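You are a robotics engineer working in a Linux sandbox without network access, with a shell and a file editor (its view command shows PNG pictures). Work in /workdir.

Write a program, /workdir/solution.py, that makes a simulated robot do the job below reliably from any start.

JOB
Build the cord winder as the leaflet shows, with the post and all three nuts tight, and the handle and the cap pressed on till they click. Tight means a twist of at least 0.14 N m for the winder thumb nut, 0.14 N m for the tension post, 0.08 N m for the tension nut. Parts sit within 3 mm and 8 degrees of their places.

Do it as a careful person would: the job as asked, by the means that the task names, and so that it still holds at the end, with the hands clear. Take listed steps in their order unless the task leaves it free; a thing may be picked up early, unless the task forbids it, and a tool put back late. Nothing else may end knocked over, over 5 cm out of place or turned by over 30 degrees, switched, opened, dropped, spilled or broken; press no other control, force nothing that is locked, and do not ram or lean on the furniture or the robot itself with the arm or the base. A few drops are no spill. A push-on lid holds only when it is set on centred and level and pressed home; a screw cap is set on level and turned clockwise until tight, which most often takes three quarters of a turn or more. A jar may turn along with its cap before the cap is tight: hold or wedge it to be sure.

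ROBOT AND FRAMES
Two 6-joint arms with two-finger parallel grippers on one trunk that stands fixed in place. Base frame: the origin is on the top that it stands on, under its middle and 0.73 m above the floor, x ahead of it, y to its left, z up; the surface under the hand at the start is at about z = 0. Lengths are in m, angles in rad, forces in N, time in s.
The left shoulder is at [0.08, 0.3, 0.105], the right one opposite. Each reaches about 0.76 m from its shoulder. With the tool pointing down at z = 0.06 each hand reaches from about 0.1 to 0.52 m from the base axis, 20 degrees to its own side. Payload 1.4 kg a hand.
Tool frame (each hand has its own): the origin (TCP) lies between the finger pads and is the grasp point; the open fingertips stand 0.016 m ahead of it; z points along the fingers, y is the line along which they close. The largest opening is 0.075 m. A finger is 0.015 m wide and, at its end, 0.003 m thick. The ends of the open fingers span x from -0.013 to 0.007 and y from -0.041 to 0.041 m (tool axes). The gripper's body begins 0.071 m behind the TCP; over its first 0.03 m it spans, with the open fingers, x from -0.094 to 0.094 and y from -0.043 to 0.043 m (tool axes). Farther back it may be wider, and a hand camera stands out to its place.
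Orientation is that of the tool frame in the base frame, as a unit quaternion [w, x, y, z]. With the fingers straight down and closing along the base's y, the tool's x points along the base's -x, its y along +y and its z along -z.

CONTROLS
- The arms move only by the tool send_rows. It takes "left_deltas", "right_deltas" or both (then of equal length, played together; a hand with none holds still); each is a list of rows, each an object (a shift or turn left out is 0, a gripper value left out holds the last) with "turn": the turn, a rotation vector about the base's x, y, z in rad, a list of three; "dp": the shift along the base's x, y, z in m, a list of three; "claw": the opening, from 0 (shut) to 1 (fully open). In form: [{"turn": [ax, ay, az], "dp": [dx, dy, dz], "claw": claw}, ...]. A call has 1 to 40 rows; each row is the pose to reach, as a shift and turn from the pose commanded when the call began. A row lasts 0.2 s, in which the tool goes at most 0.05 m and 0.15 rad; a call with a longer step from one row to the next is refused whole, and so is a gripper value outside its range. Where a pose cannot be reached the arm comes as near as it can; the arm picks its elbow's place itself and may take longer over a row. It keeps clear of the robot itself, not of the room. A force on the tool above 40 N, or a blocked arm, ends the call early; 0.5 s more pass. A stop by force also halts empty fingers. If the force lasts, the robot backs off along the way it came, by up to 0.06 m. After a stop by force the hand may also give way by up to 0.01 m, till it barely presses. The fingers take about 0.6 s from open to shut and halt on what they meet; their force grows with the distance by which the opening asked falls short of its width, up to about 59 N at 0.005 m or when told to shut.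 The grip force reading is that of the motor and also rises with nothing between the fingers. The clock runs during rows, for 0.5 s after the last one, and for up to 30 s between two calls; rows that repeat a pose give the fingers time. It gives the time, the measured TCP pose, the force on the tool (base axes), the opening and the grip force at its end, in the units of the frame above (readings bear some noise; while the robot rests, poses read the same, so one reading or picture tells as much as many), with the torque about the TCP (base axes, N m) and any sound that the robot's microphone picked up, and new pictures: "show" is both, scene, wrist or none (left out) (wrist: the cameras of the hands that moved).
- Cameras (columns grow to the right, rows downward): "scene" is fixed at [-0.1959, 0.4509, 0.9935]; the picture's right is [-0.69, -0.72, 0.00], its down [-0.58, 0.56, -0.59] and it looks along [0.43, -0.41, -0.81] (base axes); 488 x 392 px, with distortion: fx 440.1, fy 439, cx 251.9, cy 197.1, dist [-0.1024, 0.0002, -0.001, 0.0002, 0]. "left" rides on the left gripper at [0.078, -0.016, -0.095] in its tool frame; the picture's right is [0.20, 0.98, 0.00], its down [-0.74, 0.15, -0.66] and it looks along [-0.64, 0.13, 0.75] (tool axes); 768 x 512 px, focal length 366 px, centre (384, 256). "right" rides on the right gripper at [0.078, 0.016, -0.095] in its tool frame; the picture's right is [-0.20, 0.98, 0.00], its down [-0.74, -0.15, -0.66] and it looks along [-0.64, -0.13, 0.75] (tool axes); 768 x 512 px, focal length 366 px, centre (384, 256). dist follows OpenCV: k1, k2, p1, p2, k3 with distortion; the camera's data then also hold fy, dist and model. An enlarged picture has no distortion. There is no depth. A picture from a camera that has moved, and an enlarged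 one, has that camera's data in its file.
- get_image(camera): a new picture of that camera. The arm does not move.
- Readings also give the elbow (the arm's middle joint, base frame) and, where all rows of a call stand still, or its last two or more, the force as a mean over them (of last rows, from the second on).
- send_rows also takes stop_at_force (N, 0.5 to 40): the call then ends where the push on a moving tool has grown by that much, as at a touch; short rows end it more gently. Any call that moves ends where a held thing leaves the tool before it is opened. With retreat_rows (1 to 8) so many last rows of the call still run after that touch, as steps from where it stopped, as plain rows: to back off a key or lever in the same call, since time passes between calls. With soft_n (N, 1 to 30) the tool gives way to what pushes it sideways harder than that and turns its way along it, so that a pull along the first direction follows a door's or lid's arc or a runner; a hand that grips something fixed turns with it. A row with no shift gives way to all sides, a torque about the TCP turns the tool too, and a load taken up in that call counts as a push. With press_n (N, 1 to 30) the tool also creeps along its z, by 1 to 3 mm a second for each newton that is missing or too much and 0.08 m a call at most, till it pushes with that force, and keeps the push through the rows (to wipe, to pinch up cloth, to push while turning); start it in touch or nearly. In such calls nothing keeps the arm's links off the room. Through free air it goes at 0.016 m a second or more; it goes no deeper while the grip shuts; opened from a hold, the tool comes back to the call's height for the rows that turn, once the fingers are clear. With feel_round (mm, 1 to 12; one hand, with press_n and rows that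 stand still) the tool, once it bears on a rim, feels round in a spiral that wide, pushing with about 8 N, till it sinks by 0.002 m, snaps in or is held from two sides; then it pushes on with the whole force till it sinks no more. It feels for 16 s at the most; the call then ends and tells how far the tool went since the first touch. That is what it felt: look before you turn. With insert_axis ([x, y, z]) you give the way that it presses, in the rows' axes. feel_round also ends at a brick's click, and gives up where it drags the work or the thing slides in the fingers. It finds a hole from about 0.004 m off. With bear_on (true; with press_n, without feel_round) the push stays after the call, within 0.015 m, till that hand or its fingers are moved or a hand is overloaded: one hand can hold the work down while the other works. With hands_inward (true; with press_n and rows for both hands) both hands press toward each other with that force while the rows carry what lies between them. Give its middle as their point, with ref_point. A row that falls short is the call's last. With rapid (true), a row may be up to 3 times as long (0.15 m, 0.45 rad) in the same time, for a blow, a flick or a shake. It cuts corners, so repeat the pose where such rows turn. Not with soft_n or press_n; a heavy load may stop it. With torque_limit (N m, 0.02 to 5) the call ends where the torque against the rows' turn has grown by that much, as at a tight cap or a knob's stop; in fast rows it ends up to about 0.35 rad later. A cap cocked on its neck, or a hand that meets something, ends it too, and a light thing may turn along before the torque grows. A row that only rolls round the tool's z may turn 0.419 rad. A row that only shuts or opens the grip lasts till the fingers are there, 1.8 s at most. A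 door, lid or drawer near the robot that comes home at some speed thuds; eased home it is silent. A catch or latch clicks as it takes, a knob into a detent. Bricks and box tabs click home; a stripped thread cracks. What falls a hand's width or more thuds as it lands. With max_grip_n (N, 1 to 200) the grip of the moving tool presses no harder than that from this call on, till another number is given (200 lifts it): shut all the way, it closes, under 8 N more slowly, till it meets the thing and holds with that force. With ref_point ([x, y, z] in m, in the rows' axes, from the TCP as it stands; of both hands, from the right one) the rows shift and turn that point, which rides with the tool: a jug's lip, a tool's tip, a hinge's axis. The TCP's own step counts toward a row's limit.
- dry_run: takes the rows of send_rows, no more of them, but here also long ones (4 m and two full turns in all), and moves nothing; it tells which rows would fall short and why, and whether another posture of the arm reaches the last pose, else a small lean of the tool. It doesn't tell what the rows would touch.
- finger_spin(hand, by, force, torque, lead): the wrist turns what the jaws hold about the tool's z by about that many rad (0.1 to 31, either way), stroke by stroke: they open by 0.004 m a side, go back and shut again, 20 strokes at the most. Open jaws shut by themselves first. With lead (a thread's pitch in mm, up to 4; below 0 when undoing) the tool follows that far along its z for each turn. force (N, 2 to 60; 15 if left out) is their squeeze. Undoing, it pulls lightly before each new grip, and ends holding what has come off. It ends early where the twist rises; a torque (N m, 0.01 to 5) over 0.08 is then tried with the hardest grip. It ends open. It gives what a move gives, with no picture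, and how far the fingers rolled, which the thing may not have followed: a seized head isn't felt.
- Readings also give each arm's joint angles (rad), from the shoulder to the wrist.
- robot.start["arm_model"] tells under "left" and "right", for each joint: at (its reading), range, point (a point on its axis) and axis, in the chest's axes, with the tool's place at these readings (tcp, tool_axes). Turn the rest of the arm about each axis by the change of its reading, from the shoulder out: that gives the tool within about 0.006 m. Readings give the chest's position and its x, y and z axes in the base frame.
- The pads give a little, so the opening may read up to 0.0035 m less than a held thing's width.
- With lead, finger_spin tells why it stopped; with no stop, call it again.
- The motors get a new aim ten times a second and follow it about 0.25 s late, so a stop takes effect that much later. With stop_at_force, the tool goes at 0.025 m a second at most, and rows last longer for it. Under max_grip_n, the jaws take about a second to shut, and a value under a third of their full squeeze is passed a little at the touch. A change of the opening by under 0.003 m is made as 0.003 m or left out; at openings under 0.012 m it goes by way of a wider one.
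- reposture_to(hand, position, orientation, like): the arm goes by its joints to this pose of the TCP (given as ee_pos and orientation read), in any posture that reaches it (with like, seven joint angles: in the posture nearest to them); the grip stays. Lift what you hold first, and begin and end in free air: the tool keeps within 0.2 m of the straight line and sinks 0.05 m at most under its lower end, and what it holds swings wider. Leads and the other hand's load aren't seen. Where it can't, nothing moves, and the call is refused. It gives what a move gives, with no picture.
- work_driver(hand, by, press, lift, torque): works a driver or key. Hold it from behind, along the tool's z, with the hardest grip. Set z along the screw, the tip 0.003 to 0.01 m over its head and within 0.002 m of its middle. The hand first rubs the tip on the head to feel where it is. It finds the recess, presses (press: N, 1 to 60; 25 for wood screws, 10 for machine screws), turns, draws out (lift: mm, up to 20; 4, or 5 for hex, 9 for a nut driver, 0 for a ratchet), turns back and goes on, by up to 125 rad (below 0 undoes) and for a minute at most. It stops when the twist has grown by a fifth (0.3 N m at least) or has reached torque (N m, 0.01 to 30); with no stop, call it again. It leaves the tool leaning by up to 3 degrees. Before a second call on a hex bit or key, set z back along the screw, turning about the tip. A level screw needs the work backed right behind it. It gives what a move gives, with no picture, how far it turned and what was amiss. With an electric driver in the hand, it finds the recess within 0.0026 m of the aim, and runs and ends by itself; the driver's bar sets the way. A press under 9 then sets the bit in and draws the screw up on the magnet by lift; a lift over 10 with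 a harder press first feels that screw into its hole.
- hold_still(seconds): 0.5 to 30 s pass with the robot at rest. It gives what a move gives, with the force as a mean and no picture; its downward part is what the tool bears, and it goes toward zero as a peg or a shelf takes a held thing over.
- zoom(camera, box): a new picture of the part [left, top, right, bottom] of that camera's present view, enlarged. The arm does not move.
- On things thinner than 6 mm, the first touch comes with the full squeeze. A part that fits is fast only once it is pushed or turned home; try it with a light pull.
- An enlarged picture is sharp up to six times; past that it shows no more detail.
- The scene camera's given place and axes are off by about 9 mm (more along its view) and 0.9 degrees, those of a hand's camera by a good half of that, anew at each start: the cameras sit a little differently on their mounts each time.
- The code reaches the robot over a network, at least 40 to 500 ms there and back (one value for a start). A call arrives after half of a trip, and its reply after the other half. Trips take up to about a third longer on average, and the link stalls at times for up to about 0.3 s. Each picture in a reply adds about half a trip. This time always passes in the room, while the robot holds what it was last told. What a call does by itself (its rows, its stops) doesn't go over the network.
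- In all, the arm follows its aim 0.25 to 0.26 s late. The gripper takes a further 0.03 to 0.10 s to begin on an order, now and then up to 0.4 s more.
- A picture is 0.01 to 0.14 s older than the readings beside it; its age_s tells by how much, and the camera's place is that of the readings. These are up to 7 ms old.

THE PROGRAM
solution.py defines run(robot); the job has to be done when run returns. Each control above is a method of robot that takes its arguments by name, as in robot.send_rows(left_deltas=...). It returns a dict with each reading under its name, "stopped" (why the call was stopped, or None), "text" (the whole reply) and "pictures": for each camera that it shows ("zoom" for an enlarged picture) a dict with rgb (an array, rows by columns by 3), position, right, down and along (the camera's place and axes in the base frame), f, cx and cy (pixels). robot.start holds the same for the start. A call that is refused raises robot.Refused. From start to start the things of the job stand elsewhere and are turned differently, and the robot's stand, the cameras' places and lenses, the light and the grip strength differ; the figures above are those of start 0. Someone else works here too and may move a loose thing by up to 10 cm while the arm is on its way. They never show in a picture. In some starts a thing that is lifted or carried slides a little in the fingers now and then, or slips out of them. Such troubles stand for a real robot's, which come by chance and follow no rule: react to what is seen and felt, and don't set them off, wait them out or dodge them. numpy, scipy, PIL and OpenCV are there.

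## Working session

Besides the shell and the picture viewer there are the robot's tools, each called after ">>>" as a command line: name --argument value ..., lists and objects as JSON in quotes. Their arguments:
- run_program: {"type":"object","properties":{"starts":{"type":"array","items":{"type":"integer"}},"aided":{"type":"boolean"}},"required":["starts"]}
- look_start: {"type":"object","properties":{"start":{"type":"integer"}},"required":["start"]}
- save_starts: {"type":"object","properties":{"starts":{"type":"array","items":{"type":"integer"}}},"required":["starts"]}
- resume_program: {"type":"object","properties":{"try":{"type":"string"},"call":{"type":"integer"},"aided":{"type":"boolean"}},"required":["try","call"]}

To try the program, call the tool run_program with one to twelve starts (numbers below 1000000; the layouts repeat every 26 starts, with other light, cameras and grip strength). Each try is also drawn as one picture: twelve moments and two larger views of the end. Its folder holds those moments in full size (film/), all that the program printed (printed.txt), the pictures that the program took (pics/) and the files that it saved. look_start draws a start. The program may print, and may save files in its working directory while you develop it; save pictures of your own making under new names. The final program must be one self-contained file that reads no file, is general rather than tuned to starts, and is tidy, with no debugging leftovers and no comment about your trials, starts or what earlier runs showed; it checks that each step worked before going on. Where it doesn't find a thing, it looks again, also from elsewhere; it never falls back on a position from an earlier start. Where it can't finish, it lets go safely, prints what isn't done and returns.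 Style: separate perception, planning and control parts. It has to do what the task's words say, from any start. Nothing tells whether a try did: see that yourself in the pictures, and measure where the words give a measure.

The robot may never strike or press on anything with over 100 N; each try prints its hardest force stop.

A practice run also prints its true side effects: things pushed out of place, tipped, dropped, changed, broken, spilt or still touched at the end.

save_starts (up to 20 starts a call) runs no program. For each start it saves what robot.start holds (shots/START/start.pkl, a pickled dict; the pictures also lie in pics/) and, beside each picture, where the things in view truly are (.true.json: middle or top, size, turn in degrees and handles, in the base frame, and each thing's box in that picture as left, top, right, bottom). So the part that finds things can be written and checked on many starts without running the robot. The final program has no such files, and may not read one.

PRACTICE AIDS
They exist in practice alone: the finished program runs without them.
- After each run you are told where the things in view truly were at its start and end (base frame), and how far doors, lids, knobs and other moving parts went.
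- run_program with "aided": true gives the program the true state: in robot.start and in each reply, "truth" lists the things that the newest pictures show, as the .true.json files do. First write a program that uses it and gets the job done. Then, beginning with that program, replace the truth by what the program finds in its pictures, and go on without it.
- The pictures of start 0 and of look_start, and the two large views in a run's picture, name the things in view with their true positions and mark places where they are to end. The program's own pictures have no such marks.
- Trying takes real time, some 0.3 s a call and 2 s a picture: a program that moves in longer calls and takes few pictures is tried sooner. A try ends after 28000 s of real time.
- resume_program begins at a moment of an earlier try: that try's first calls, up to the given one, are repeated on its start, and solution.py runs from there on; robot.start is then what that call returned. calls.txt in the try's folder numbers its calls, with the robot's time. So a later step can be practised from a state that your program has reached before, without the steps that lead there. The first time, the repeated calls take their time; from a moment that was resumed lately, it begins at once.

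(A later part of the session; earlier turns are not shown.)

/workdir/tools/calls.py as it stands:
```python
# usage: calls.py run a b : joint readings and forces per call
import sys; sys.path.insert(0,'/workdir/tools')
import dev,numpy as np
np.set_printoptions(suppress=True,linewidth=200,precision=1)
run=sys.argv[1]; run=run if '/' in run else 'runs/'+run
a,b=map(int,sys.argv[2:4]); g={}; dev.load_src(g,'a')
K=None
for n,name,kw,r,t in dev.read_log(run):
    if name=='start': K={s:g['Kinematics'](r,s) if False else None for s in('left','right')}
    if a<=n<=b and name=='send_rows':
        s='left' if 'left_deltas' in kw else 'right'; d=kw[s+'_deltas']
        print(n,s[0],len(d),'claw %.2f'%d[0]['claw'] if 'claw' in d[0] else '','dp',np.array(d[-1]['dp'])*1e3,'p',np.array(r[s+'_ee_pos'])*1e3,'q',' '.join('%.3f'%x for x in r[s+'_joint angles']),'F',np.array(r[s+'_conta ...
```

```bash
cd /workdir && cat src/g_planning.py
```

```text
# ======================================================================================
# Planning: free space, routes, grasps and places
# ======================================================================================

LEANS = np.array([0, 8, 16, 24, 30, 33, 36, 40, 45, 50, 56, -8, -16, -24, -32, -37, -41, -45, -52]) * DEG
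CLEAR_SIGHT = unit([0, -0.38, 1])  # in a hand camera's axes: midway between the fingertips and the picture's edge


class Room:
    """The table and everything that is known to stand on it."""

    HORIZON = 30 * MM

    def __init__(self, things=()):
        self.things = list(things)

    def without(self, *things):
        return Room(thing for thing in self.things if thing not in things)

    def of_shape(self, *meshes):
        return [thing for thing in self.things if thing.mesh in meshes]

    def put(self, mesh, *poses):
        """Let the things of one shape be those at the given poses."""
        self.things = [thing for thing in self.things if thing.mesh is not mesh] + [Thing(mesh, T) for T in poses]

    def gaps(self, centres, radii, horizon):
        """The gap between each sphere and the nearest thing, as far as a horizon."""
        gaps, radii = np.full(len(centres), horizon), np.broadcast_to(radii, len(centres))
        squares = np.einsum("ij,ij->i", centres, centres)
        for thing in self.things:
            middle, reach = thing.middle, thing.mesh.size + horizon
            near = np.flatnonzero(squares - 2 * np.einsum("ij,j->i", centres, middle) + middle @ middle < (radii + reach) ** 2)
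            if len(near):
                distances = thing.mesh.distance(apply(inv(thing.pose), centres[near])) - radii[near]
                gaps[near] = np.minimum(gaps[near], distances)
        return gaps

    def gaps_of(self, spheres):
        """For each set of spheres (x, y, z, radius), the least gap to a thing."""
        return self.gaps(spheres[..., :3].reshape(-1, 3), spheres[..., 3].ravel(), self.HORIZON).reshape(spheres.shape[:-1]).min(-1)

    def clearance(self, spheres):
        """The same, counting the table too."""
        return np.minimum(self.gaps_of(spheres), (spheres[..., 2] - spheres[..., 3]).min(-1))


def placed_spheres(poses, spheres):
    centres = apply_each(poses, spheres[:, :3])
    return np.concatenate([centres, np.broadcast_to(spheres[:, 3:], (*centres.shape[:-1], 1))], -1)


def backed_off(hand, lift, draw=0.0):
    """A hand's pose raised by lift and drawn back along its fingers."""
    return shifted(hand, lift * EZ - draw * hand[..., :3, 2])


class Body:
    """One arm in the room, with its fingers at some gap and perhaps a load, given as spheres in the hand's frame."""

    LEVERS = np.array([0.45, 0.45, 0.4, 0.25, 0.2, 0.14])
    FOLDS = np.array([[-0.2, 0.12, -0.12, 0.0], [-0.62, 0.42, -0.1, 0.0]])
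    MARGIN, JOINT_MARGIN = 16 * MM, 0.04
    # The leeways that a route keeps, the most careful first, and how they have to grow with the distance from its ends.
    LEEWAYS, GROWTH = np.array([[16, 90, 10], [16, 16, 10], [4, 4, 2]]) * MM, np.array([0.15, 0.6, 0.15])

    def __init__(self, arm, room, gap, load=None):
        self.arm, self.room = arm, room
        self.spheres = hand_spheres(gap) if load is None else np.vstack([hand_spheres(gap), load])

    def spheres_at(self, q):
        links = self.arm.links(q)
        spheres = [placed_spheres(links[..., i, :, :], group) for i, group in ARM_SPHERES.items()]
        return np.concatenate([*spheres, placed_spheres(self.arm.hand(q), self.spheres)], -2)

    def clearance(self, q):
        return self.room.clearance(self.spheres_at(q))

    def leeways(self, q):
        """The gap to things, the height over the table and the distance from the arm's own limits."""
        spheres = self.spheres_at(q)
        return np.stack([self.room.gaps_of(spheres), (spheres[..., 2] - spheres[..., 3]).min(-1), self.arm.kinematics.margin(q) / 4], -1)

    def reaches(self, q):
        return self.arm.kinematics.margin(q) > self.JOINT_MARGIN

    def approach_cost(self, hands, lift, draw=0.0, needed=0.0):
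        """What it costs to come to each of the hand's poses, along the fingers by draw and then down by lift.

        It is infinite where it cannot be done."""
        way = [backed_off(hands, height) for height in (0, *np.arange(6 * MM, lift, 12 * MM), lift)]
        way += [backed_off(hands, lift, share * draw) for share in (0.5, 1) if draw]
        q = self.arm.solve(np.stack(way, 1))
        margins = self.arm.kinematics.margin(q).min(1)
        costs, able = np.full(len(hands), np.inf), margins > self.JOINT_MARGIN
        if able.any():
            able[able] = self.clearance(q[able, 0]) > needed
        if able.any():
            gaps = self.clearance(q[able, 1:]).min(1)
            tight = np.maximum(1 - gaps / (7 * MM), 0)
            costs[able] = np.where(gaps > needed, 0.1 / margins[able] + 4 * tight ** 2, np.inf)
        return costs

    def distances(self, these, those):
        return np.linalg.norm((these[:, None] - those) * self.LEVERS, axis=-1)

    def between(self, a, b):
        return np.linspace(a, b, int(np.linalg.norm((b - a) * self.LEVERS) / (12 * MM)) + 3)[1:-1]

    def shaft(self, q):
        """A posture and those straight above it, as far as the hand can rise without coming nearer to anything."""
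        shaft, least = [q], min(self.clearance(q) - 1.5 * MM, self.MARGIN)
        for top in self.arm.solve(np.array([shifted(self.arm.hand(q), lift * MM * EZ) for lift in (25, 50, 75, 110)])):
            if not self.reaches(top) or self.clearance(np.vstack([self.between(q, top), top])).min() < least:
                break
            shaft.append(top)
        return np.array(shaft)

    def stopovers(self, shaft, count):
        """Postures by which to leave a shaft: with the shoulder raised, with the arm folded, and some by chance."""
        top = shaft[-1]
        reach = max(np.linalg.norm((self.arm.hand(top)[:3, 3] - self.arm.kinematics.origin)[:2]), 0.2)
        raised = [top - np.eye(6)[1] * lift * MM / reach for lift in (45, 100, 170)]
        folded = [top + share * np.r_[0, fold - top[1:5], 0] for fold, share in zip(self.FOLDS[[0, 0, 1]], (0.45, 1, 1))]
        chance = np.random.default_rng(0).normal(0, [0.25, 0.2, 0.2, 0.3, 0.3, 0.7], (count, 6))
        return np.vstack([raised, folded, folded[-1] * (np.arange(6) < 5), np.resize([top, *raised, *folded], chance.shape) + chance])

    def route(self, start, goal, thorough=True):
        """Joint angles to pass through, the goal included, or None."""
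        shafts = [self.shaft(q) for q in (start, goal)]
        stages = [(self.LEEWAYS[0], 0)] + [(leeways, 14) for leeways in self.LEEWAYS if thorough]
        return next(filter(None, (self.connect(shafts, *stage) for stage in stages)), None)

    def connect(self, shafts, wanted, count):
        """The shortest route from the foot of one shaft to that of the other which keeps the wanted leeways, or None."""
        ends, goal = np.vstack(shafts), len(shafts[0])
        floors = self.leeways(ends) - 1.5 * MM

        def is_clear(q):
            needed = (floors + self.distances(q, ends)[..., None] * self.GROWTH).min(1)
            return (self.leeways(q) >= np.minimum(needed, wanted)).all(1)

        @functools.cache
        def is_open(a, b):
            q = self.between(nodes[a], nodes[b])
            in_shaft = a == 0 and b < goal or b == goal and goal < a < len(ends)
            return in_shaft or all(is_clear(batch).all() for batch in (q[::4], q))

        nodes = np.vstack([self.stopovers(shaft, count) for shaft in shafts])
        nodes = np.vstack([ends, nodes[is_clear(nodes)]])
        lengths = self.distances(nodes, nodes) + 30 * MM
        while (onward := dijkstra(lengths, indices=goal, return_predecessors=True)[1])[0] >= 0:
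            path = [0]
            while path[-1] != goal:
                path.append(onward[path[-1]])
            closed = next((leg for leg in zip(path, path[1:]) if not is_open(*leg)), None)
            if closed is None:
                return list(nodes[path[1:]])
            lengths[closed] = lengths[closed[::-1]] = np.inf
        return None


class Grasp:
    """A pose of the hand in a part's frame, and the width of the part between the fingers."""

    PAD, THIN = np.array([0, 0, 10 * MM]), 6 * MM
    ROOM_TO_TAKE, ROOM_TO_LEAVE, OVER_GROUND = (13 * MM, 7 * MM), 6 * MM, 1.5 * MM

    def __init__(self, kind, hand, width, cost=0.0):
        self.kind, self.hand, self.width, self.cost = kind, hand, width, cost

    @property
    def lean(self):
        """The angle between the fingers and the part's downward axis."""
        return np.pi - tilt_of(self.hand)

    @property
    def span(self):
        """The gap that open fingers need; more than the width where they stand askew to the part."""
        return self.width + 22 * MM * (abs(self.hand[2, 1]) > 0.2)

    @property
    def load(self):
        return placed_spheres(inv(self.hand), self.kind.skin)

    @property
    def key(self):
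        """The same for grasps that differ only by a turn that the part allows."""
        rows = self.hand[:3] if self.kind.sides else self.hand[2]
        return (self.width, *np.round(rows * [15, 15, 15, 300]).ravel())

    def closed(self, hand=None):
        """The grasp once the fingers, from this or another pose, have brought the part's axis midway between them."""
        hand = self.hand if hand is None else hand
        pad = apply(hand, self.PAD)
        hand = turned(hand, swing_between(hand[:3, 1], hand[:3, 1] * [1, 1, 0]), pad)
        return Grasp(self.kind, shifted(hand, -(pad @ hand[:3, 1]) * hand[:3, 1]), self.width, self.cost)


def closing_directions(part, waist, awkward):
    R = part.pose[:3, :3]
    if part.kind.sides:
        directions = [R @ heading(angle * DEG) for angle in part.kind.sides[waist]]
        return [d for d in directions if abs(d[2]) < 0.5]
    level = np.cross(R[:, 2], EZ)
    if np.linalg.norm(level) > 0.55:
        rolls = [0, 18, -18, 30, -30, 42, -42][:7 if part.kind.waists[waist, 0] < Grasp.THIN / 2 else 3]
        variants = lattice([0, 30, -30], rolls) * DEG if awkward else [(0, 0)]
        return [rot(skew * EZ) @ rot(roll * R[:, 2]) @ unit(sign * level) for sign in (1, -1) for skew, roll in variants]
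    directions = [unit(np.cross(R[:, 2], heading(angle))) for angle in full_circle(24)]
    return [d for d in directions if abs(d[2]) < 0.3]


def grasps_of(part, ground=0.0, awkward=False):
    """The ways in which the fingers fit round a part as it lies over a ground; the awkward ones turn it as they close."""
    kind, T, grasps = part.kind, part.pose, []
    back, rise = inv(T), T[2, 2]
    for waist, (radius, low, high) in enumerate(kind.waists):
        if 2 * radius < Grasp.THIN and not awkward:
            continue
        heights = [low + 6 * MM] if rise > 0.8 else [high - 6 * MM] if rise < -0.8 else np.linspace(low + 5 * MM, high - 3 * MM, 3)
        if kind.reversible and abs(rise) < 0.8:
            heights = [*heights[::2], *(kind.height - heights[::2])]
        for closing in closing_directions(part, waist, awkward):
            down = -T[:3, 2] * np.sign(rise) if abs(rise) > 0.8 else unit(closing * closing[2] - EZ)
            for lean in LEANS:
                along = rot(closing * lean) @ down
                R = np.c_[np.cross(closing, along), closing, along]
                for height in heights:
                    hand = back @ pose(apply(T, height * EZ) - R @ Grasp.PAD, R)
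                    if rise > 0.6:
                        hand = shifted(hand, max(low - apply(hand, FINGER_TIP)[:, 2].min(), 0) * EZ)
                    lowest = apply(T @ hand, FINGER_TIP)[:, 2].min() - abs(closing[2]) * (radius + 8 * MM)
                    hand = shifted(hand, max(ground + Grasp.OVER_GROUND - lowest, 0) * back[:3, 2])
                    cost = 2.0 * waist + (lean / (50 * DEG)) ** 2 + 6 * abs(closing[2]) + 4 * abs(hand[2, 1])
                    grasps.append(Grasp(kind, hand, 2 * radius, cost))
    return grasps


def room_below(part, grasp, gap, ground):
    """How far open fingers could sink from a grasp before they meet the ground or a ledge of the part."""
    tips = apply(part.pose @ grasp.hand, np.vstack([FINGER_TIP + sign * (gap / 2 + 1.5 * MM) * EY for sign in (1, -1)]))
    depths = [depth for depth in np.arange(0, 6, 0.5) * MM if part.mesh.distance(apply(inv(part.pose), tips - depth * EZ)).min() < 0]
    return min([tips[:, 2].min() - ground, *depths])


class Taking:
    """A grasp that an arm can come down on, with the gap to which it opens."""

    LIFT, DRAW = 15 * MM, 23 * MM

    def __init__(self, arm, grasp, gap, cost):
        self.arm, self.grasp, self.gap, self.cost = arm, grasp, gap, cost


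def takings_of(arm, room, part, grasps):
    """The grasps that the arm can make, the cheapest first."""
    found, others = [], room.without(part)
    for span in {grasp.span for grasp in grasps}:
        waiting = [grasp for grasp in grasps if grasp.span == span]
        for extra, spare in enumerate(Grasp.ROOM_TO_TAKE):
            if not waiting:
                break
            gap = min(span + spare, FULL_OPENING)
            hands = part.pose @ np.array([grasp.hand for grasp in waiting])
            costs = Body(arm, others, gap).approach_cost(hands, Taking.LIFT, Taking.DRAW)
            for i in np.flatnonzero(costs < np.inf):
                touches = part.mesh.distance(apply(waiting[i].hand, hand_spheres(gap)[:, :3])).min() < 1.5 * MM
                if touches or others.clearance(placed_spheres(hands[i], hand_spheres(waiting[i].width))) < -MM:
                    costs[i] = np.inf
            found += [Taking(arm, g, gap, g.cost + cost + 1.5 * extra) for g, cost in zip(waiting, costs) if cost < np.inf]
            waiting = [g for g, cost in zip(waiting, costs) if cost > 2]
    return sorted(found, key=lambda taking: taking.cost)


def shove_along(arm, room, part, ground, way):
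    """The place behind a part, as a Taking, from which the shut fingers can slide it along a way; or None."""
    leans, rolls = lattice([0, 14, 26, 35, 42, 47, 52], np.arange(-105, 106, 15)).T * DEG
    hands = upright(0, 0, 0, azimuth(part.middle - arm.kinematics.origin)) @ hinged(twist(EY), -leans) @ hinged(twist(EZ), rolls)
    hands = hands @ pose(rotation=Kinematics.TOOL[:3, :3])
    spheres, forward = hand_spheres(0.0), unit(way)
    tips = placed_spheres(hands, spheres[spheres[:, 2] > 14 * MM])
    hands[:, :3, 3] = [*part.middle[:2], ground + Grasp.OVER_GROUND] - np.c_[tips[..., :2].mean(1), (tips[..., 2] - tips[..., 3]).min(1)]
    for _ in range(40):
        hands[Room([part]).gaps_of(placed_spheres(hands, spheres)) < 4 * MM, :3, 3] -= 2.5 * MM * forward
    costs = Body(arm, room, 0.0).approach_cost(hands, Taking.LIFT, Taking.DRAW) + 3 * leans + 1 - np.abs(hands[:, :3, 1] @ forward)
    body = Body(arm, room.without(part), 0.0)
    for i in np.argsort(costs)[:np.isfinite(costs).sum()]:
        q = arm.solve(np.array([shifted(hands[i], share * way) for share in np.linspace(0, 1.1, 12)]))
        if body.reaches(q).all() and body.clearance(q).min() > -0.5 * MM:
            return Taking(arm, Grasp(part.kind, inv(part.pose) @ hands[i], 0.0), 0.0, costs[i])
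    return None


class Goal:
    """Poses in which a part may be left, each with a cost, and the lift from which it has to come down on them."""

    def __init__(self, poses, costs, lift):
        self.poses, self.costs, self.lift = poses, np.broadcast_to(costs, len(poses)), lift

    def best(self, arm, room, grasp, needed=0.0):
        """The cost and the pose of the best way to leave a part so held, with a gap that is needed to other things."""
        hands = self.poses @ grasp.hand
        leans = np.pi - tilt_of(hands)
        costs = np.where(leans < 65 * DEG, self.costs + 2 * (leans / (50 * DEG)) ** 2, np.inf)
        body, least, best = Body(arm, room, grasp.width + Grasp.ROOM_TO_LEAVE), np.inf, None
        for batch in np.array_split(np.argsort(costs), len(costs) // 60 + 1):
            batch = batch[costs[batch] < least]
            if len(batch):
                totals = costs[batch] + body.approach_cost(hands[batch], self.lift, needed=needed)
                if totals.min() < least:
                    least, best = totals.min(), self.poses[batch[totals.argmin()]]
        return least, best


def strains_at(arms, spots):
    """How hard it is for each of the arms to work at each of the spots."""
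    return np.array([((np.linalg.norm((spots - arm.kinematics.origin)[:, :2], axis=1) - 0.31) / 0.14) ** 4 for arm in arms])


def ways_to_ease(room, arms, part):
    """The level shifts by which a part is free to slide to a roomier or nearer place, the best first."""
    ways = np.array([[0, 0, 0], *(length * MM * heading(angle) for angle in full_circle(24) for length in (25, 45, 65, 85))])
    poses = np.array([[shifted(part.pose, share * way) for share in np.linspace(0, 1, 12)] for way in ways])
    gaps = room.gaps_of(placed_spheres(poses, part.kind.skin))
    rolling = (1 - np.abs(unit(ways) @ part.pose[:3, 2])) * (abs(part.pose[2, 2]) < 0.5)
    around = room.gaps(part.middle + ways, 0.0, 70 * MM)
    costs = strains_at(arms, part.middle + ways).min(0) + 10 * (1 - around / (70 * MM)) ** 2
    good = (gaps.min(1) > min(gaps[0, 0], 2 * MM) - 1.5 * MM) & (costs < costs[0] - 0.5)
    return ways[good][np.argsort((costs + 2 * rolling)[good])]


def free_spots(room, ground, arms, part, count=8):
    """Roomy places within the outline of ground points that one of the arms reaches with ease, and their costs."""
    faces = ConvexHull(ground[:, :2]).equations
    spots = lattice(np.arange(0.1, 0.62, 0.02), np.arange(-0.56, 0.57, 0.02), [8 * MM])
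    spots = spots[(spots[:, :2] @ faces[:, :2].T + faces[:, 2]).max(1) < 0]
    gaps = room.gaps(spots, np.linalg.norm(part.mesh.vertices[:, :2], axis=1).max(), 70 * MM)
    costs = np.where(gaps > 14 * MM, (1 - gaps / (70 * MM)) ** 2 * 6, np.inf) + np.linalg.norm(spots - part.middle, axis=1)
    strains = strains_at(arms, spots)
    costs, chosen = costs + np.min(strains, 0), []
    ranks = costs + 2.0 * (np.max(strains, 0) > 1.5)
    while len(chosen) < count and ranks.min() < 14:
        chosen.append((spots[ranks.argmin()] * [1, 1, 0], costs[ranks.argmin()]))
        distances = np.linalg.norm(spots - spots[ranks.argmin()], axis=1)
        ranks = np.where(distances < 0.05, np.inf, ranks + 1.5 * (distances < 0.15))
    return chosen


class Layover:
    """Places on the table where a part can be left, no further from upright than it is, each with a cost."""

    TURNS, LIFT = hinged(twist(EZ), full_circle(12)), 35 * MM

    def __init__(self, part, spots, shaky=False):
        self.kind = kind = part.kind
        most = max(tilt_of(part.pose), min(tilt_of(rest) for rest in kind.rests if not self.is_shaky(rest))) + 25 * DEG
        self.rests = [self.settled(kind, rest) for rest in kind.rests if tilt_of(rest) < most and (shaky or not self.is_shaky(rest))]
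        self.places = np.array([shifted(self.TURNS, spot) for spot, _ in spots]).reshape(-1, 4, 4)
        self.costs = [np.repeat([cost + 12 * self.is_shaky(rest) for _, cost in spots], len(self.TURNS)) for rest in self.rests]

    def is_shaky(self, rest):
        return not self.kind.stands and abs(rest[2, 2]) > 0.9

    @staticmethod
    def settled(kind, T):
        """The pose on the table with its middle over the origin and, if the part is round, its axis leaning toward x."""
        if not kind.sides:
            T = turned(T, -azimuth(T[:3, 2]) * EZ)
        return kind.grounded(shifted(T, -apply(T, kind.mesh.centre)), 0.0)

    def look_ahead(self, rooms, goal_for):
        """Add to each place what it costs to take the part on from there; rooms holds the room of each arm."""
        for rest, costs in zip(self.rests, self.costs):
            grasps = {grasp.key: grasp for grasp in grasps_of(Thing(self.kind.mesh, rest, self.kind))}.values()
            grasps = [g for g in grasps if Room().clearance(placed_spheres(rest @ g.hand, hand_spheres(g.width))) > MM]
            onward = np.full(len(costs), np.inf)
            for arm, room in rooms.items():
                ways = [(g.cost + goal_for(g).best(arm, room, g)[0], g) for g in grasps]
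                for cost, g in sorted((way for way in ways if way[0] < np.inf), key=lambda way: way[0])[:10]:
                    body = Body(arm, room, min(g.width + Grasp.ROOM_TO_TAKE[0], FULL_OPENING))
                    onward = np.minimum(onward, cost + body.approach_cost(self.places @ rest @ g.hand, Taking.LIFT, Taking.DRAW, MM))
            onward = onward.reshape(-1, len(self.TURNS))
            if abs(rest[2, 2]) > 0.98 and not self.kind.sides:
                onward[:] = onward.min(1, keepdims=True)
            costs += (onward + sum(np.isinf(np.roll(onward, step, 1)) for step in (1, -1))).ravel()
        return self

    def goal_for(self, grasp):
        """The poses for a part so held: in a rest, or so near it that it drops into it."""
        kind, closing, poses, totals = self.kind, grasp.hand[:3, 1], [np.eye(4)[None]], [[np.inf]]
        for rest, costs in zip(self.rests, self.costs):
            tilts = [tilt_of(rest), np.pi - tilt_of(rest)][:1 + kind.reversible]
            downs = [-rest[2, :3]] if kind.sides else [rot(unit(closing * [1, 1, 0]) * sign * tilt) @ -EZ for tilt in tilts
                                                       for sign in ((1, -1) if np.sin(tilt) > 0.1 else (1,))]
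            for down in downs:
                lean = angle_between(down, grasp.hand[:3, 2])
                slacks = (0, 4, -4, 8, -8) if lean > 35 * DEG and not self.is_shaky(rest) else (0,)
                for slack in slacks if abs(down @ closing) < 0.2 and lean < 60 * DEG else ():
                    T = pose(rotation=rot(swing_between(rot(closing * slack * DEG) @ down, -EZ)))
                    if angle_between(T[:3, :3] @ grasp.hand[:3, 2], -EZ) < min(lean + 1e-3, 54 * DEG):
                        poses.append(self.places @ self.settled(kind, T))
                        totals.append(costs + (slack / 5) ** 2)
        return Goal(np.concatenate(poses), np.concatenate(totals), self.LIFT)


def plan_transfer(rooms, takings, goal_for):
    """The cheapest of the takings, counting the way to leave the part; goal_for gives the Goal for a grasp."""
    best, least, known = None, np.inf, {}
    for taking in takings:
        if taking.cost >= least:
            break
        held = taking.grasp.closed()
        key = taking.arm.side, held.key
        if key not in known:
            known[key] = goal_for(held).best(taking.arm, rooms[taking.arm], held)[0]
        if taking.cost + known[key] < least:
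            best, least = taking, taking.cost + known[key]
    return least, best


def plan_fetching(rooms, part, takings, goal_for, spots):
    """The first move on the way to a goal: a taking, and the layover on the table that it leads to, if one is needed."""
    plans, layover = [], None
    for moves in range(1, 5):
        cost, taking = plan_transfer(rooms, takings, goal_for)
        plans.append((cost + 2 * moves, taking, layover))
        if min(plan[0] for plan in plans) < 7 + 6 * moves or not takings or not spots or moves == 4:
            break
        layover = Layover(part, spots, shaky=True).look_ahead(rooms, goal_for)
        goal_for = layover.goal_for
    return min(plans, key=lambda plan: plan[0])


def random_postures(arm, count=20000):
    """Joint angles with the hand well over the table and its camera looking down."""
    low, high = [-2.0, -0.7, -0.6, -1.7, -0.9, -1.95], [2.0, 0.9, 0.8, -0.08, 0.9, 1.95]
    q = np.random.default_rng(1).uniform(low, high, (count, 6))
    hands = np.concatenate([arm.hand(batch) for batch in np.array_split(q, 20)])
    return q[(hands[:, 2, 3] > 0.09) & (hands[:, 2, 3] < 0.42) & ((hands @ arm.mount)[:, 2, 2] < -0.45)]


def sharpness(view, q, points):
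    """For each posture and point, the pixels to a millimetre of table; zero where the hand's camera would not see it."""
    cameras = view.arm.camera(q)
    seen = apply_each(inv(cameras), points)
    pixels = view.picture.project(seen)
    u, v = np.clip(pixels, 0, view.picture.bounds[1]).astype(int).transpose(2, 0, 1)
    clear = view.picture.contains(pixels, 20) & (seen[..., 2] > 0.05) & ~view.hand_mask(view.picture, 16)[v, u]
    distances = np.linalg.norm(seen, axis=-1)
    steepness = (cameras[:, None, 2, 3] - points[:, 2]) / distances
    return clear * (steepness > 0.45) * view.picture.f * MM / distances * np.sqrt(np.abs(steepness))


def viewing_postures(body, start, point, radius, avoid=(), axis=None):
    """Joint angles that give a near, slanting and unhindered view of a point, the best first.

    avoid: directions not to look from. axis: a level direction along which to look, if it can be done."""
    arm = body.arm
    lean, side, roll, distances = lattice([-0.5, -0.25, 0, 0.25, 0.5, 0.8], [-0.6, -0.3, 0, 0.3, 0.6], np.linspace(-1.9, 1.9, 9),
                                          [0.19, 0.23, 0.28, 0.35]).T
    hands = upright(*point, azimuth(point - arm.kinematics.origin)) @ hinged(twist(EY), -lean) @ hinged(twist(EX), side)
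    hands = hands @ hinged(twist(EZ), roll) @ pose(rotation=Kinematics.TOOL[:3, :3])
    targets = apply(arm.mount, CLEAR_SIGHT * distances[:, None])
    hands[:, :3, 3] -= np.einsum("nij,nj->ni", hands[:, :3, :3], targets)
    q = arm.solve(hands)
    able = body.reaches(q) & (hands[:, 2, 3] > 0.08)
    q, distances, directions = q[able], distances[able], unit((hands[able] @ arm.mount)[:, :3, 3] - point)
    costs = (np.arccos(directions[:, 2]) / (38 * DEG) - 1) ** 2 * 3 + 8 * np.abs(distances - 4.2 * radius)
    costs += np.linalg.norm((q - start) * Body.LEVERS, axis=1)
    for direction in avoid:
        costs += 4 * np.maximum(directions @ direction - 0.5, 0)
    if axis is not None:
        costs += 8 * np.maximum(0.55 - np.abs(directions @ axis), 0)
    lines = point + directions[:, None] * np.linspace(radius + 12 * MM, 0.17, 12)[:, None]
    gaps = body.room.gaps(lines.reshape(-1, 3), 0.0, Room.HORIZON).reshape(-1, 12).min(1)
    return q[np.argsort(costs + 3 * np.maximum(1 - gaps / min(radius, 15 * MM), 0))]


def screwing_arcs(body, hand, axis, needed):
    """The unbroken ranges of turns about a vertical axis through which the hand can go, each as lowest and highest."""
    turns = np.arange(-6.3, 6.3, 0.05)
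    q = body.arm.solve(hinged(twist(EZ, axis), turns) @ hand)
    free = body.arm.kinematics.margin(q) > 0.08
    free[free] = body.clearance(q[free]) > needed
    return [(turns[span][0], turns[span][-1]) for span, in ndimage.find_objects(ndimage.label(free)[0])]


def arc_nearest(arcs, least=40 * DEG):
    """Of the arcs that are not shorter than least, the one nearest to no turn at all, or None."""
    return min((arc for arc in arcs if arc[1] - arc[0] > least), key=lambda arc: max(arc[0], -arc[1]), default=None)


def first_reachable(body, start, postures):
    """The route to the first of the postures that is clear of everything and can be got to, or None."""
    clear = []
    for batch in np.array_split(postures, len(postures) // 60 + 1):
        if len(batch) and len(clear) < 8:
            clear += list(batch[(body.clearance(batch) > Body.MARGIN + 4 * MM) & body.reaches(batch)])
    tries = [(q, False) for q in clear[:8]] + [(q, True) for q in clear[:1]]
    return next(filter(None, (body.route(start, *goal) for goal in tries)), None)
```

```bash
cd /workdir && sed -n '/^class Kinematics/,$p' src/a_geometry.py; cat tools/rp.py
```

```text
class Kinematics:
    """One arm as the robot reads it. Joints: yaw, shoulder, elbow, pitch, swing, roll; all zero with the tool down."""

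    AXES = np.array([EZ, EY, EY, EY, EX, EZ])
    POINTS = np.array([[0, 0, 0], [0.02, 0, 0], [0.02, 0, 0.264], [0.265, 0, 0.324],
                       [0.265, 0, 0.25], [0.265, 0, 0.25]])
    TWISTS = np.array([twist(axis, point) for axis, point in zip(AXES, POINTS)])
    TOOL = pose([0.221, 0, 0.0837], np.diag([-1.0, 1.0, -1.0]))
    ZERO = np.array([0, 0, 1, 1, 1, 0]) * np.pi / 2
    REAL_JOINTS = [0, 1, 3, 4, 5, 6]
    # The robot keeps these spheres of the tool's frame (x, y, z, radius) off the axis under the shoulder.
    GUARD = np.array([(-27, 0, -40, 128), (76, 15, -94, 90), (76, -15, -94, 90), (-38, 0, -66, 136)]) * MM

    def __init__(self, side, start):
        model = start["arm_model"][side]
        self.side, self.mirror = side, 1 if side == "left" else -1
        self.signs = np.array([-self.mirror, 1, 1, 1, self.mirror, self.mirror])
        self.origin = np.array([*model["point"][0][:2], start["chest position"][2]])
        limits = (np.array(model["range"])[self.REAL_JOINTS].T - self.ZERO) * self.signs
        self.lower, self.upper, self.barred = limits.min(0), limits.max(0), np.zeros((0, 6))

    def from_reply(self, reply):
        """The joint angles that agree best with the rounded angles and tool pose in a reply."""
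        q = (np.array(reply[self.side + "_joint angles"])[self.REAL_JOINTS] - self.ZERO) * self.signs
        w, x, y, z = reply[self.side + "_orientation"]
        read = pose(reply[self.side + "_ee_pos"], Rotation.from_quat([x, y, z, w]).as_matrix())
        weights = np.repeat([6.0, 0.7], 3)
        J = self.jacobian(q) * weights[:, None]
        return q + np.linalg.solve(J.T @ J + np.eye(6), J.T @ (difference(read, self.forward(q)) * weights))

    def links(self, q):
        """How each link has moved from where it is at zero angles."""
        moves = hinged(self.TWISTS, q)
        moves[..., 0, :3, 3] += self.origin
        for i in range(1, 6):
            moves[..., i, :, :] = moves[..., i - 1, :, :] @ moves[..., i, :, :]
        return moves

    def forward(self, q):
        return self.links(q)[..., 5, :, :] @ self.TOOL

    def jacobian(self, q, point=None):
        """The step of a point that rides with the tool, by default the TCP, for a step of each joint."""
        links = self.links(q)
        point = (links[5] @ self.TOOL)[:3, 3] if point is None else point
        axes = np.einsum("nij,nj->ni", links[:, :3, :3], self.AXES)
        pivots = np.einsum("nij,nj->ni", links[:, :3, :3], self.POINTS) + links[:, :3, 3]
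        return np.vstack([np.cross(axes, point - pivots).T, axes.T])

    def inverse(self, T):
        """The elbow-up joint angles for tool poses, not a number where too far; limits are not checked."""
        moved = T @ inv(self.TOOL)
        wrist = moved[..., :3, :3] @ self.POINTS[4] + moved[..., :3, 3] - self.origin
        yaw = azimuth(wrist)
        R = hinged(self.TWISTS[0], -yaw) @ moved
        lean = np.arctan2(R[..., 0, 2], R[..., 2, 2])
        swing = -np.arcsin(np.clip(R[..., 1, 2], -1, 1))
        roll = np.arctan2(R[..., 1, 0], R[..., 1, 1])
        upper, fore, hand = np.diff(self.POINTS[1:5], axis=0)
        x = np.hypot(wrist[..., 0], wrist[..., 1]) - self.POINTS[1, 0] - hand[2] * np.sin(lean)
        z = wrist[..., 2] - hand[2] * np.cos(lean)
        a, b = np.linalg.norm(upper), np.linalg.norm(fore)
        cosine = (x * x + z * z - a * a - b * b) / (2 * a * b)
        bend = np.arccos(np.where(np.abs(cosine) < 0.97, cosine, np.nan))
        shoulder = np.arctan2(x, z) - np.arctan2(b * np.sin(bend), a + b * cosine)
        elbow = bend - np.arctan2(fore[0], fore[2])
        return np.stack([yaw, shoulder, elbow, lean - shoulder - elbow, swing, roll], -1)

    def margin(self, q):
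        """About how far the joints may turn before one is at its end, or the robot bars the way."""
        guards = apply_each(self.forward(q), self.GUARD[:, :3]) - self.origin
        gaps = np.linalg.norm(np.maximum(guards, [-np.inf, -np.inf, 0]), axis=-1) - self.GUARD[:, 3]
        barred = np.linalg.norm((q[..., None, :] - self.barred) * [1, 1, 1, 0.6, 0.5, 0.3], axis=-1) - 0.08
        return np.nan_to_num(np.concatenate([q - self.lower, self.upper - q, 4 * gaps, barred], -1).min(-1), nan=-1.0)
# replay helpers
import sys; sys.path.insert(0,'/workdir/tools')
import dev,numpy as np,glob,pickle,time
dev.one_thread()
np.set_printoptions(suppress=True,linewidth=200,precision=1)
dev.load_src(globals())
class _D:
    def __getattr__(s,k): return lambda *a,**kw:None
DEV=_D()
KBN={k.name:k for k in KIT}
class Replay:
    def __init__(s,run):
        s.run=run if '/' in run else '/workdir/runs/'+run; s.L=dev.read_log(s.run); s.F=dev.pic_files(s.run)
        s.start=s.L[0][3]
        for p in s.start['pictures'].values(): p['rgb']=np.zeros((512,768,3),np.uint8)
        s.views={n:kw for n,name,kw,r,t in s.L if name=='note:view'}
        s.calls={n:(name,kw,r) for n,name,kw,r,t in s.L if not name.startswith('note')}
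    def notes(s,tag): return [(n,kw) for n,name,kw,r,t in s.L if name=='note:'+tag]
    def last_view(s,n,side=None): return max(m for m,v in s.views.items() if m<=n and side in(None,v['side']))
    def arm(s,n,side=None,errors=None):
        v=s.views[s.last_view(n,side)]; A=TrueArm(v['side'],s.start); A.set_errors(v['errors'] if errors is None else errors); A.mount=v['mount']; return A
    def things(s,n):
        return [Thing(KBN[k].mesh,T.astype(float),KBN[k]) if k in KBN else Thing(globals()[k],T.astype(float)) for k,T in s.views[s.last_view(n)]['things']]
    def pic(s,n):
        cam=next(iter(s.calls[n][2]['pictures'])); p=dict(s.calls[n][2]['pictures'][cam]); p['rgb']=cv2.imread(s.F[n,cam])[:,:,::-1].copy(); return Picture(p)
    def view(s,n,errors=None):
        n=s.last_view(n); v=s.views[n]; return View(s.arm(n,errors=errors),v['q'],v['lag'],v['gap'],s.pic(n))
    def hand(s,n,side):
        A=s.arm(n,side); return A.hand(A.kinematics.from_reply(s.calls[n][2]))
def name_of(t): return t.kind.name if t.kind else next(n for n,m in globals().items() if m is t.mesh)
```

```bash
cd /workdir && F='riddle\| search \|stroke\|twist \|board sup\|colour'; echo "== 29"; sed -n '/STEP idler cap/,$p' runs/017_start29/log.txt | grep -v "$F" | cut -c1-170 | head -22; python tools/calls.py 017_start29 284 294 | cut -c1-330; echo "== 31"; sed -n '/STEP reel pinion/,$p' runs/017_start31/log.txt | grep -v "$F" | cut -c1-170 | head -50
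```

```text
== 29
 279 STEP idler cap t 557 cpu 103
 281   gone idler cap [ -45.6 -184.5    5.8]
 282   found idler cap [  11.4 -173.6    6.1] tilt 0 sup 0.83 vis 1.00 [0.9 1.  0. ] rest
 285  inspect idler cap right [  11.4 -173.6    6.1] 0/z1/0.87/1.00 180/z-0/0.69/0.23 83/z-0/0.44/0.07 83/z-0/0.44/0.07 98/z-1/0.34/0.02 lead 0.50
 285  plan 3.7 ('right', 8) 
 288   refit sup 0.93 [-0.88 -0.7   0.54] doubt 1.4 err 3.9
 290 PRINT Trying again, as the right arm was stopped: out of reach
 292 PRINT Trying again, as the right arm cannot reach that far
 294 PRINT Trying again, as the right arm cannot reach that far
 296 PRINT Trying again, as the right arm cannot reach that far
 298 PRINT Trying again, as the right arm cannot reach that far
 300 PRINT Trying again, as the right arm cannot reach that far
 302 PRINT Trying again, as the right arm cannot reach that far
 304 PRINT Trying again, as the right arm cannot reach that far
 306 PRINT Trying again, as the right arm cannot reach that far
 308 PRINT Trying again, as the right arm cannot reach that far
 310 PRINT Trying again, as the right arm cannot reach that far
 312 PRINT Trying again, as the right arm cannot reach that far
 314 PRINT Trying again, as the right arm cannot reach that far
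 316 PRINT Trying again, as the right arm cannot reach that far
 318 PRINT Trying again, as the right arm cannot reach that far
 320 PRINT Trying again, as the right arm cannot reach that far
286 r 18 claw 0.41 dp [  9.6  -2.  -28. ] p [  11.  -172.5   60.7] q 1.552 -0.302 0.000 2.379 1.176 1.440 0.747 F [0.7 0.1 0.8] gap 30.7  
289 r 5  dp [ -3.2  -3.1 -20.5] p [   8.5 -175.6   39.6] q 1.559 -0.290 0.000 2.459 1.080 1.435 0.768 F [ 0.6 -0.5  1.8] gap 30.7  
290 r 5  dp [  1.    0.4 -16.9] p [   8.6 -175.2   31.9] q 1.557 -0.274 0.000 2.482 1.044 1.433 0.771 F [-0.1  0.   1.1] gap 30.7  
291 r 1  dp [0. 0. 0.] p [   8.6 -175.3   31.9] q 1.557 -0.274 0.000 2.482 1.044 1.433 0.771 F [-0.2 -0.5  0.9] gap 30.7  
292 r 1 claw 0.41 dp [0. 0. 0.] p [   8.6 -175.3   31.9] q 1.557 -0.274 0.000 2.482 1.044 1.433 0.771 F [0.2 0.6 1.4] gap 30.7  
293 r 1  dp [ 0.  -0.1 -0. ] p [   8.6 -175.3   31.9] q 1.557 -0.274 0.000 2.482 1.044 1.433 0.771 F [0.2 0.2 1.2] gap 30.7  
294 r 1 claw 0.41 dp [ 0. -0. -0.] p [   8.6 -175.3   31.9] q 1.557 -0.274 0.000 2.482 1.044 1.433 0.771 F [-0.5 -0.8  1.3] gap 30.7  
== 31
 157 STEP reel pinion t 485 cpu 154
 161   reject tension post [ 340.6 -309.6   23.1] tilt 90 sup 0.63 vis 0.89 [0.86 0.32 0.01] rest
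 161   reject thumb nut [ 328.9 -324.6   35.4] tilt 45 sup 0.47 vis 1.00 [0.09 0.53 0.09] rest
 161   reject tension post [ 341.9 -311.    22.4] tilt 102 sup 0.55 vis 0.78 [0.86 0.32 0.01] lean
 162  inspect tension disc right [ 334.7 -295.    26.3] 47/z14/0.52/1.00 138/z18/0.50/0.72 45/z16/0.42/0.54 142/z14/0.38/0.32 147/z13/0.34/0.05 lead 0.08
 165  inspect tension disc right [ 333.5 -303.1   26.3] 106/z12/0.56/1.00 129/z12/0.38/0.32 69/z14/0.40/0.27 106/z14/0.33/-0.01 132/z13/0.32/-0.06 lead 0.05
 170  inspect tension disc right [ 334.6 -317.8   25.2] 112/z14/0.21/1.00 0/z14/0.06/1.11 74/z17/0.09/1.12 68/z17/0.10/1.12 107/z13/0.14/1.48 lead 0.05
 174  inspect tension disc right [ 334.6 -317.8   25.2] 105/z13/0.20/1.00 105/z13/0.20/1.00 0/z14/0.05/1.56 66/z14/0.10/1.73 65/z14/0.08/1.90 lead 0.05
 177  inspect reel pinion right [ 237.  -121.6   34.7] 0/z0/0.73/1.00 99/z5/0.20/-0.33 96/z3/0.18/-0.38 99/z-0/0.12/-0.49 180/z0/0.12/-0.52 lead 0.46
 177  plan 3.2 ('right', 16) 
 180   refit sup 0.65 [ 2.1  0.8 -0.7] doubt 1.5 err 2.1
 182   touch below 50.1 None [0.  0.1 0.2]
 183   closed gap 14.3 of 15.1 [0.1 1.5 0.3] [1.  1.1 1.6]
 187   load sup 0.54 [-0.36 -0.38 -0.02  0.44 -0.12  0.52]
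 187   hover lean 16 gap 14.3 [-0.27  0.14 -0.38 -0.03  0.05  0.01] true z 141 (est 140.4) tilt 1 yaw 149
 193   gate 80.4 try 0 droop 2.2 [ 0.1 -0.4 84.1] [-1.6 -0.  73.3] [-0.3 -0.1 -0.9] true z 124 (est 123.6) tilt 1 yaw 150
 195   gate 71.5 try 0 droop 0.0 [-0.3 -0.1 73.5] [-0.4  0.  63.3] [ 2.  -0.6  0.1] true z 114 (est 113.6) tilt 1 yaw 150
 201  check sup 0.66 vis 1.00 [ 0.3 -0.5  9.  -0.5  0.3 31.8]
 204  check sup 0.66 vis 1.00 [-0.1  0.2  9.  -0.4  0.3  1.7]
 208  check sup 0.68 vis 1.00 [-0.1 -0.8  9.9 -0.8  0.5  1.7]
 214   closed gap 14.3 of 15.1 [ 0.44  0.14 -0.45] [-0.7 -1.6  0.1]
 220  check sup 0.66 vis 1.00 [-0.1 -0.1  9.6 -0.4  0.5  2.1]
 223  check sup 0.67 vis 1.00 [-0.2 -0.3  9.7 -0.2  0.6 32.5]
 226  check sup 0.70 vis 1.00 [-0.1 -0.6  9.8 -0.8  0.4  2.2]
 231   closed gap 14.3 of 15.1 [ 0.64 -0.02 -0.14] [ 0.   0.2 -0.7]
 237  check sup 0.71 vis 1.00 [-0.  -0.7 10.2 -0.6  0.7 57.8]
 240  check sup 0.64 vis 1.00 [ 0.1 -0.3  9.3 -0.5  0.4 27.9]
 243  check sup 0.60 vis 0.99 [-0.  -0.5  9.7 -0.4  0.5 28. ]
 248   closed gap 14.3 of 15.1 [ 0.18  0.57 -0.4 ] [-0.1 -1.1  1.4]
 254  check sup 0.68 vis 1.00 [-0.1 -0.1  9.2 -0.5  0.6 30.3]
 257  check sup 0.67 vis 1.00 [-0.2 -0.3  9.7 -0.4  0.4  0.6]
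 260  check sup 0.67 vis 1.00 [-0.  -0.7  9.7 -0.7  0.5 30.6]
 266   closed gap 14.3 of 15.1 [ 0.77 -0.05 -0.11] [ 0.4 -0.5  0.4]
 272  check sup 0.67 vis 1.00 [-0.1 -0.1  9.  -0.7  0.4  2.6]
 275  check sup 0.66 vis 1.00 [-0.2 -0.5  9.7 -0.4  0.4 32.8]
 278  check sup 0.66 vis 1.00 [-0.  -0.7  9.8 -0.9  0.4  2.8]
 283   closed gap 14.1 of 15.1 [ 1.4 -0.8  0.7] [0.4 0.3 0.6]
 289  check sup 0.69 vis 1.00 [-0.1 -0.8  9.6 -0.9  0.5  4.1]
 292  check sup 0.63 vis 1.00 [-0.1 -0.3  9.4 -0.5  0.  34. ]
 295  check sup 0.69 vis 1.00 [-0.2  0.1  9.1 -0.   0.4  4. ]
 300   closed gap 14.1 of 15.1 [0.42 0.38 0.83] [ 0.  -0.3 -0.4]
 306  check sup 0.68 vis 1.00 [-0.1 -0.   9.2 -0.5  0.4  6.9]
 309  check sup 0.64 vis 1.00 [-0.2 -0.4  9.6 -0.4  0.5  7.1]
 312  check sup 0.68 vis 1.00 [-0.1 -0.7  9.6 -0.5  0.7 37. ]
 318   closed gap 14.3 of 15.1 [ 1.1  0.4 -0.4] [-0.4  0.9  0.4]
 324  check sup 0.68 vis 1.00 [-0.2 -0.7  9.5 -0.7  0.6  4.3]
 327  check sup 0.64 vis 1.00 [-0.2 -0.3  9.4 -0.3  0.3 34.2]
 330  check sup 0.62 vis 0.99 [-0.2 -0.3  9.8 -0.1  0.7 34.3]
 335   closed gap 14.1 of 15.1 [ 0.94 -0.66  0.4 ] [ 0.2 -0.1  0.4]
 341  check sup 0.67 vis 0.98 [ 0.3  0.   4.8  0.4  0.2 28.8]
```

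```bash
cd /workdir && W=500 C=3 python tools/pics.py 017_start31 a 161 162 200 201 204 208; cat src/f_finding.py | sed -n '/^def fit_seated/,/^def /p;/^def fit_in_view/,/^def /p'; cat src/e_calibration.py | sed -n '/^class Fit/,$p' | head -5; grep -n "^def \|^class " src/d_picture.py src/e_calibration.py src/f_finding.py src/f_scanning.py | cut -c1-170
```

```text
def fit_in_view(view, mesh, place, spread, reaches, picture=None, others=(), count=400):
    """Fit a mesh that is thought to be at a place in the world; spread is in the camera's axes."""
    T = inv(view.camera) @ place
    return fit_edges(picture or view.picture, mesh, T, T, spread, [*view.hand_parts, *others], reaches, count)


def find_plate(view):
def fit_seated(view, picture, kind, seat, things, rises=(0,), turns=None):
    """Fit a part that should be on the axis of its seat, about one of the rises over it, and turned in any way."""
    back = inv(view.camera)
    others = hiding(view, things, apply(seat, kind.mesh.centre), kind.mesh.size)
    spread = in_axes(back[:3, :3], spread_of([1.0 * MM, 1.0 * MM, 4 * MM], [1.5 * DEG, 1.5 * DEG, 6 * DEG]))
    if turns is None:
        turns = np.array([0, -6, 6, -12, 12]) * DEG if kind.sides else turns_to_try(kind, seat)
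    guesses = [back @ shifted(T, rise * EZ) for T in spun(seat, turns) for rise in rises]
    window = picture.around(kind.mesh, apply(back @ seat, kind.mesh.centre), 8 * MM + max(rises), kind.mesh.pitches[0])
    slid = sorted(((*slide_search(window, kind.mesh, T, 4, others), T) for T in guesses), key=lambda item: -item[0])
    fits = [fit_closely(picture, kind.mesh, T, pose(prior[:3, 3], T[:3, :3]), spread, others) for _, T, prior in slid[:3]]
    return max(fits, key=lambda fit: fit.support * min(fit.visible / 0.4, 1))


def fit_load(view, picture, kind, hand):
src/d_picture.py:7:class Picture:
src/d_picture.py:88:class Shine:
src/d_picture.py:104:def sample(image, pixels):
src/d_picture.py:111:def direction_bins(normals):
src/d_picture.py:115:class Edges:
src/d_picture.py:164:class Fit:
src/d_picture.py:175:def fit_edges(picture, mesh, T, prior, spread, others=(), reaches=(10, 6, 4, 2.5, 2), count=400):
src/d_picture.py:197:def slide_search(picture, mesh, T, radius, others=(), count=160):
src/d_picture.py:202:def slide(picture, mesh, T, radius, others, count):
src/e_calibration.py:7:class TrueArm:
src/e_calibration.py:64:class Calibration:
src/e_calibration.py:138:class View:
src/e_calibration.py:178:def fit_mount(views):
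src/f_finding.py:10:class Thing:
src/f_finding.py:21:def hiding(view, things, point, radius):
src/f_finding.py:30:def tone_slopes(view, weights, z):
src/f_finding.py:39:def outline_search(views, sides, weights, z, yaws, count):
src/f_finding.py:58:def box_sides(half_x, half_y):
src/f_finding.py:63:def fit_in_view(view, mesh, place, spread, reaches, picture=None, others=(), count=400):
src/f_finding.py:69:def find_plate(view):
src/f_finding.py:80:def sight_plate(calibration, view, others=()):
src/f_finding.py:99:def find_board(views):
src/f_finding.py:113:def find_leaflet(views):
src/f_finding.py:150:def fit_closely(picture, mesh, T, prior, spread, others):
src/f_finding.py:159:def turns_to_try(kind, T):
src/f_finding.py:168:def level_under(things, point):
src/f_finding.py:177:def ground_of(part, things):
src/f_finding.py:183:def holders_near(things, kind, point, radius):
src/f_finding.py:189:def along_sight(view, T, point, rise):
src/f_finding.py:195:def resting_guesses(view, kind, point, things):
src/f_finding.py:206:def leaning_guesses(view, kind, point, things):
src/f_finding.py:215:def at_rest(view, kind, T, things):
src/f_finding.py:232:def sunk(kind, T, things):
src/f_finding.py:239:def bore_contrast(picture, kind, T):
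src/f_finding.py:248:def fit_part(view, picture, kind, T, things):
src/f_finding.py:267:def search_part(view, picture, kind, point, radius, things, guesses=resting_guesses):
src/f_finding.py:287:def refit_part(view, picture, part, radius, things, doubt):
src/f_finding.py:307:def fit_seated(view, picture, kind, seat, things, rises=(0,), turns=None):
src/f_finding.py:321:def fit_load(view, picture, kind, hand):
src/f_scanning.py:7:def grown(mask, pixels):
src/f_scanning.py:13:def tones_against_table(view):
src/f_scanning.py:24:def even_ground(tones, region, tone, leeway):
src/f_scanning.py:36:def face_and_features(mesh):
src/f_scanning.py:42:class Scan:
src/f_scanning.py:154:def blobs_of(mask):
src/f_scanning.py:160:def tabletop_of(bare):
src/f_scanning.py:168:def possible_cones(stand, bare, tabletop):
src/f_scanning.py:178:def likely_parts(view, picture, leads, things, guesses):
src/f_scanning.py:187:class Poll:
```

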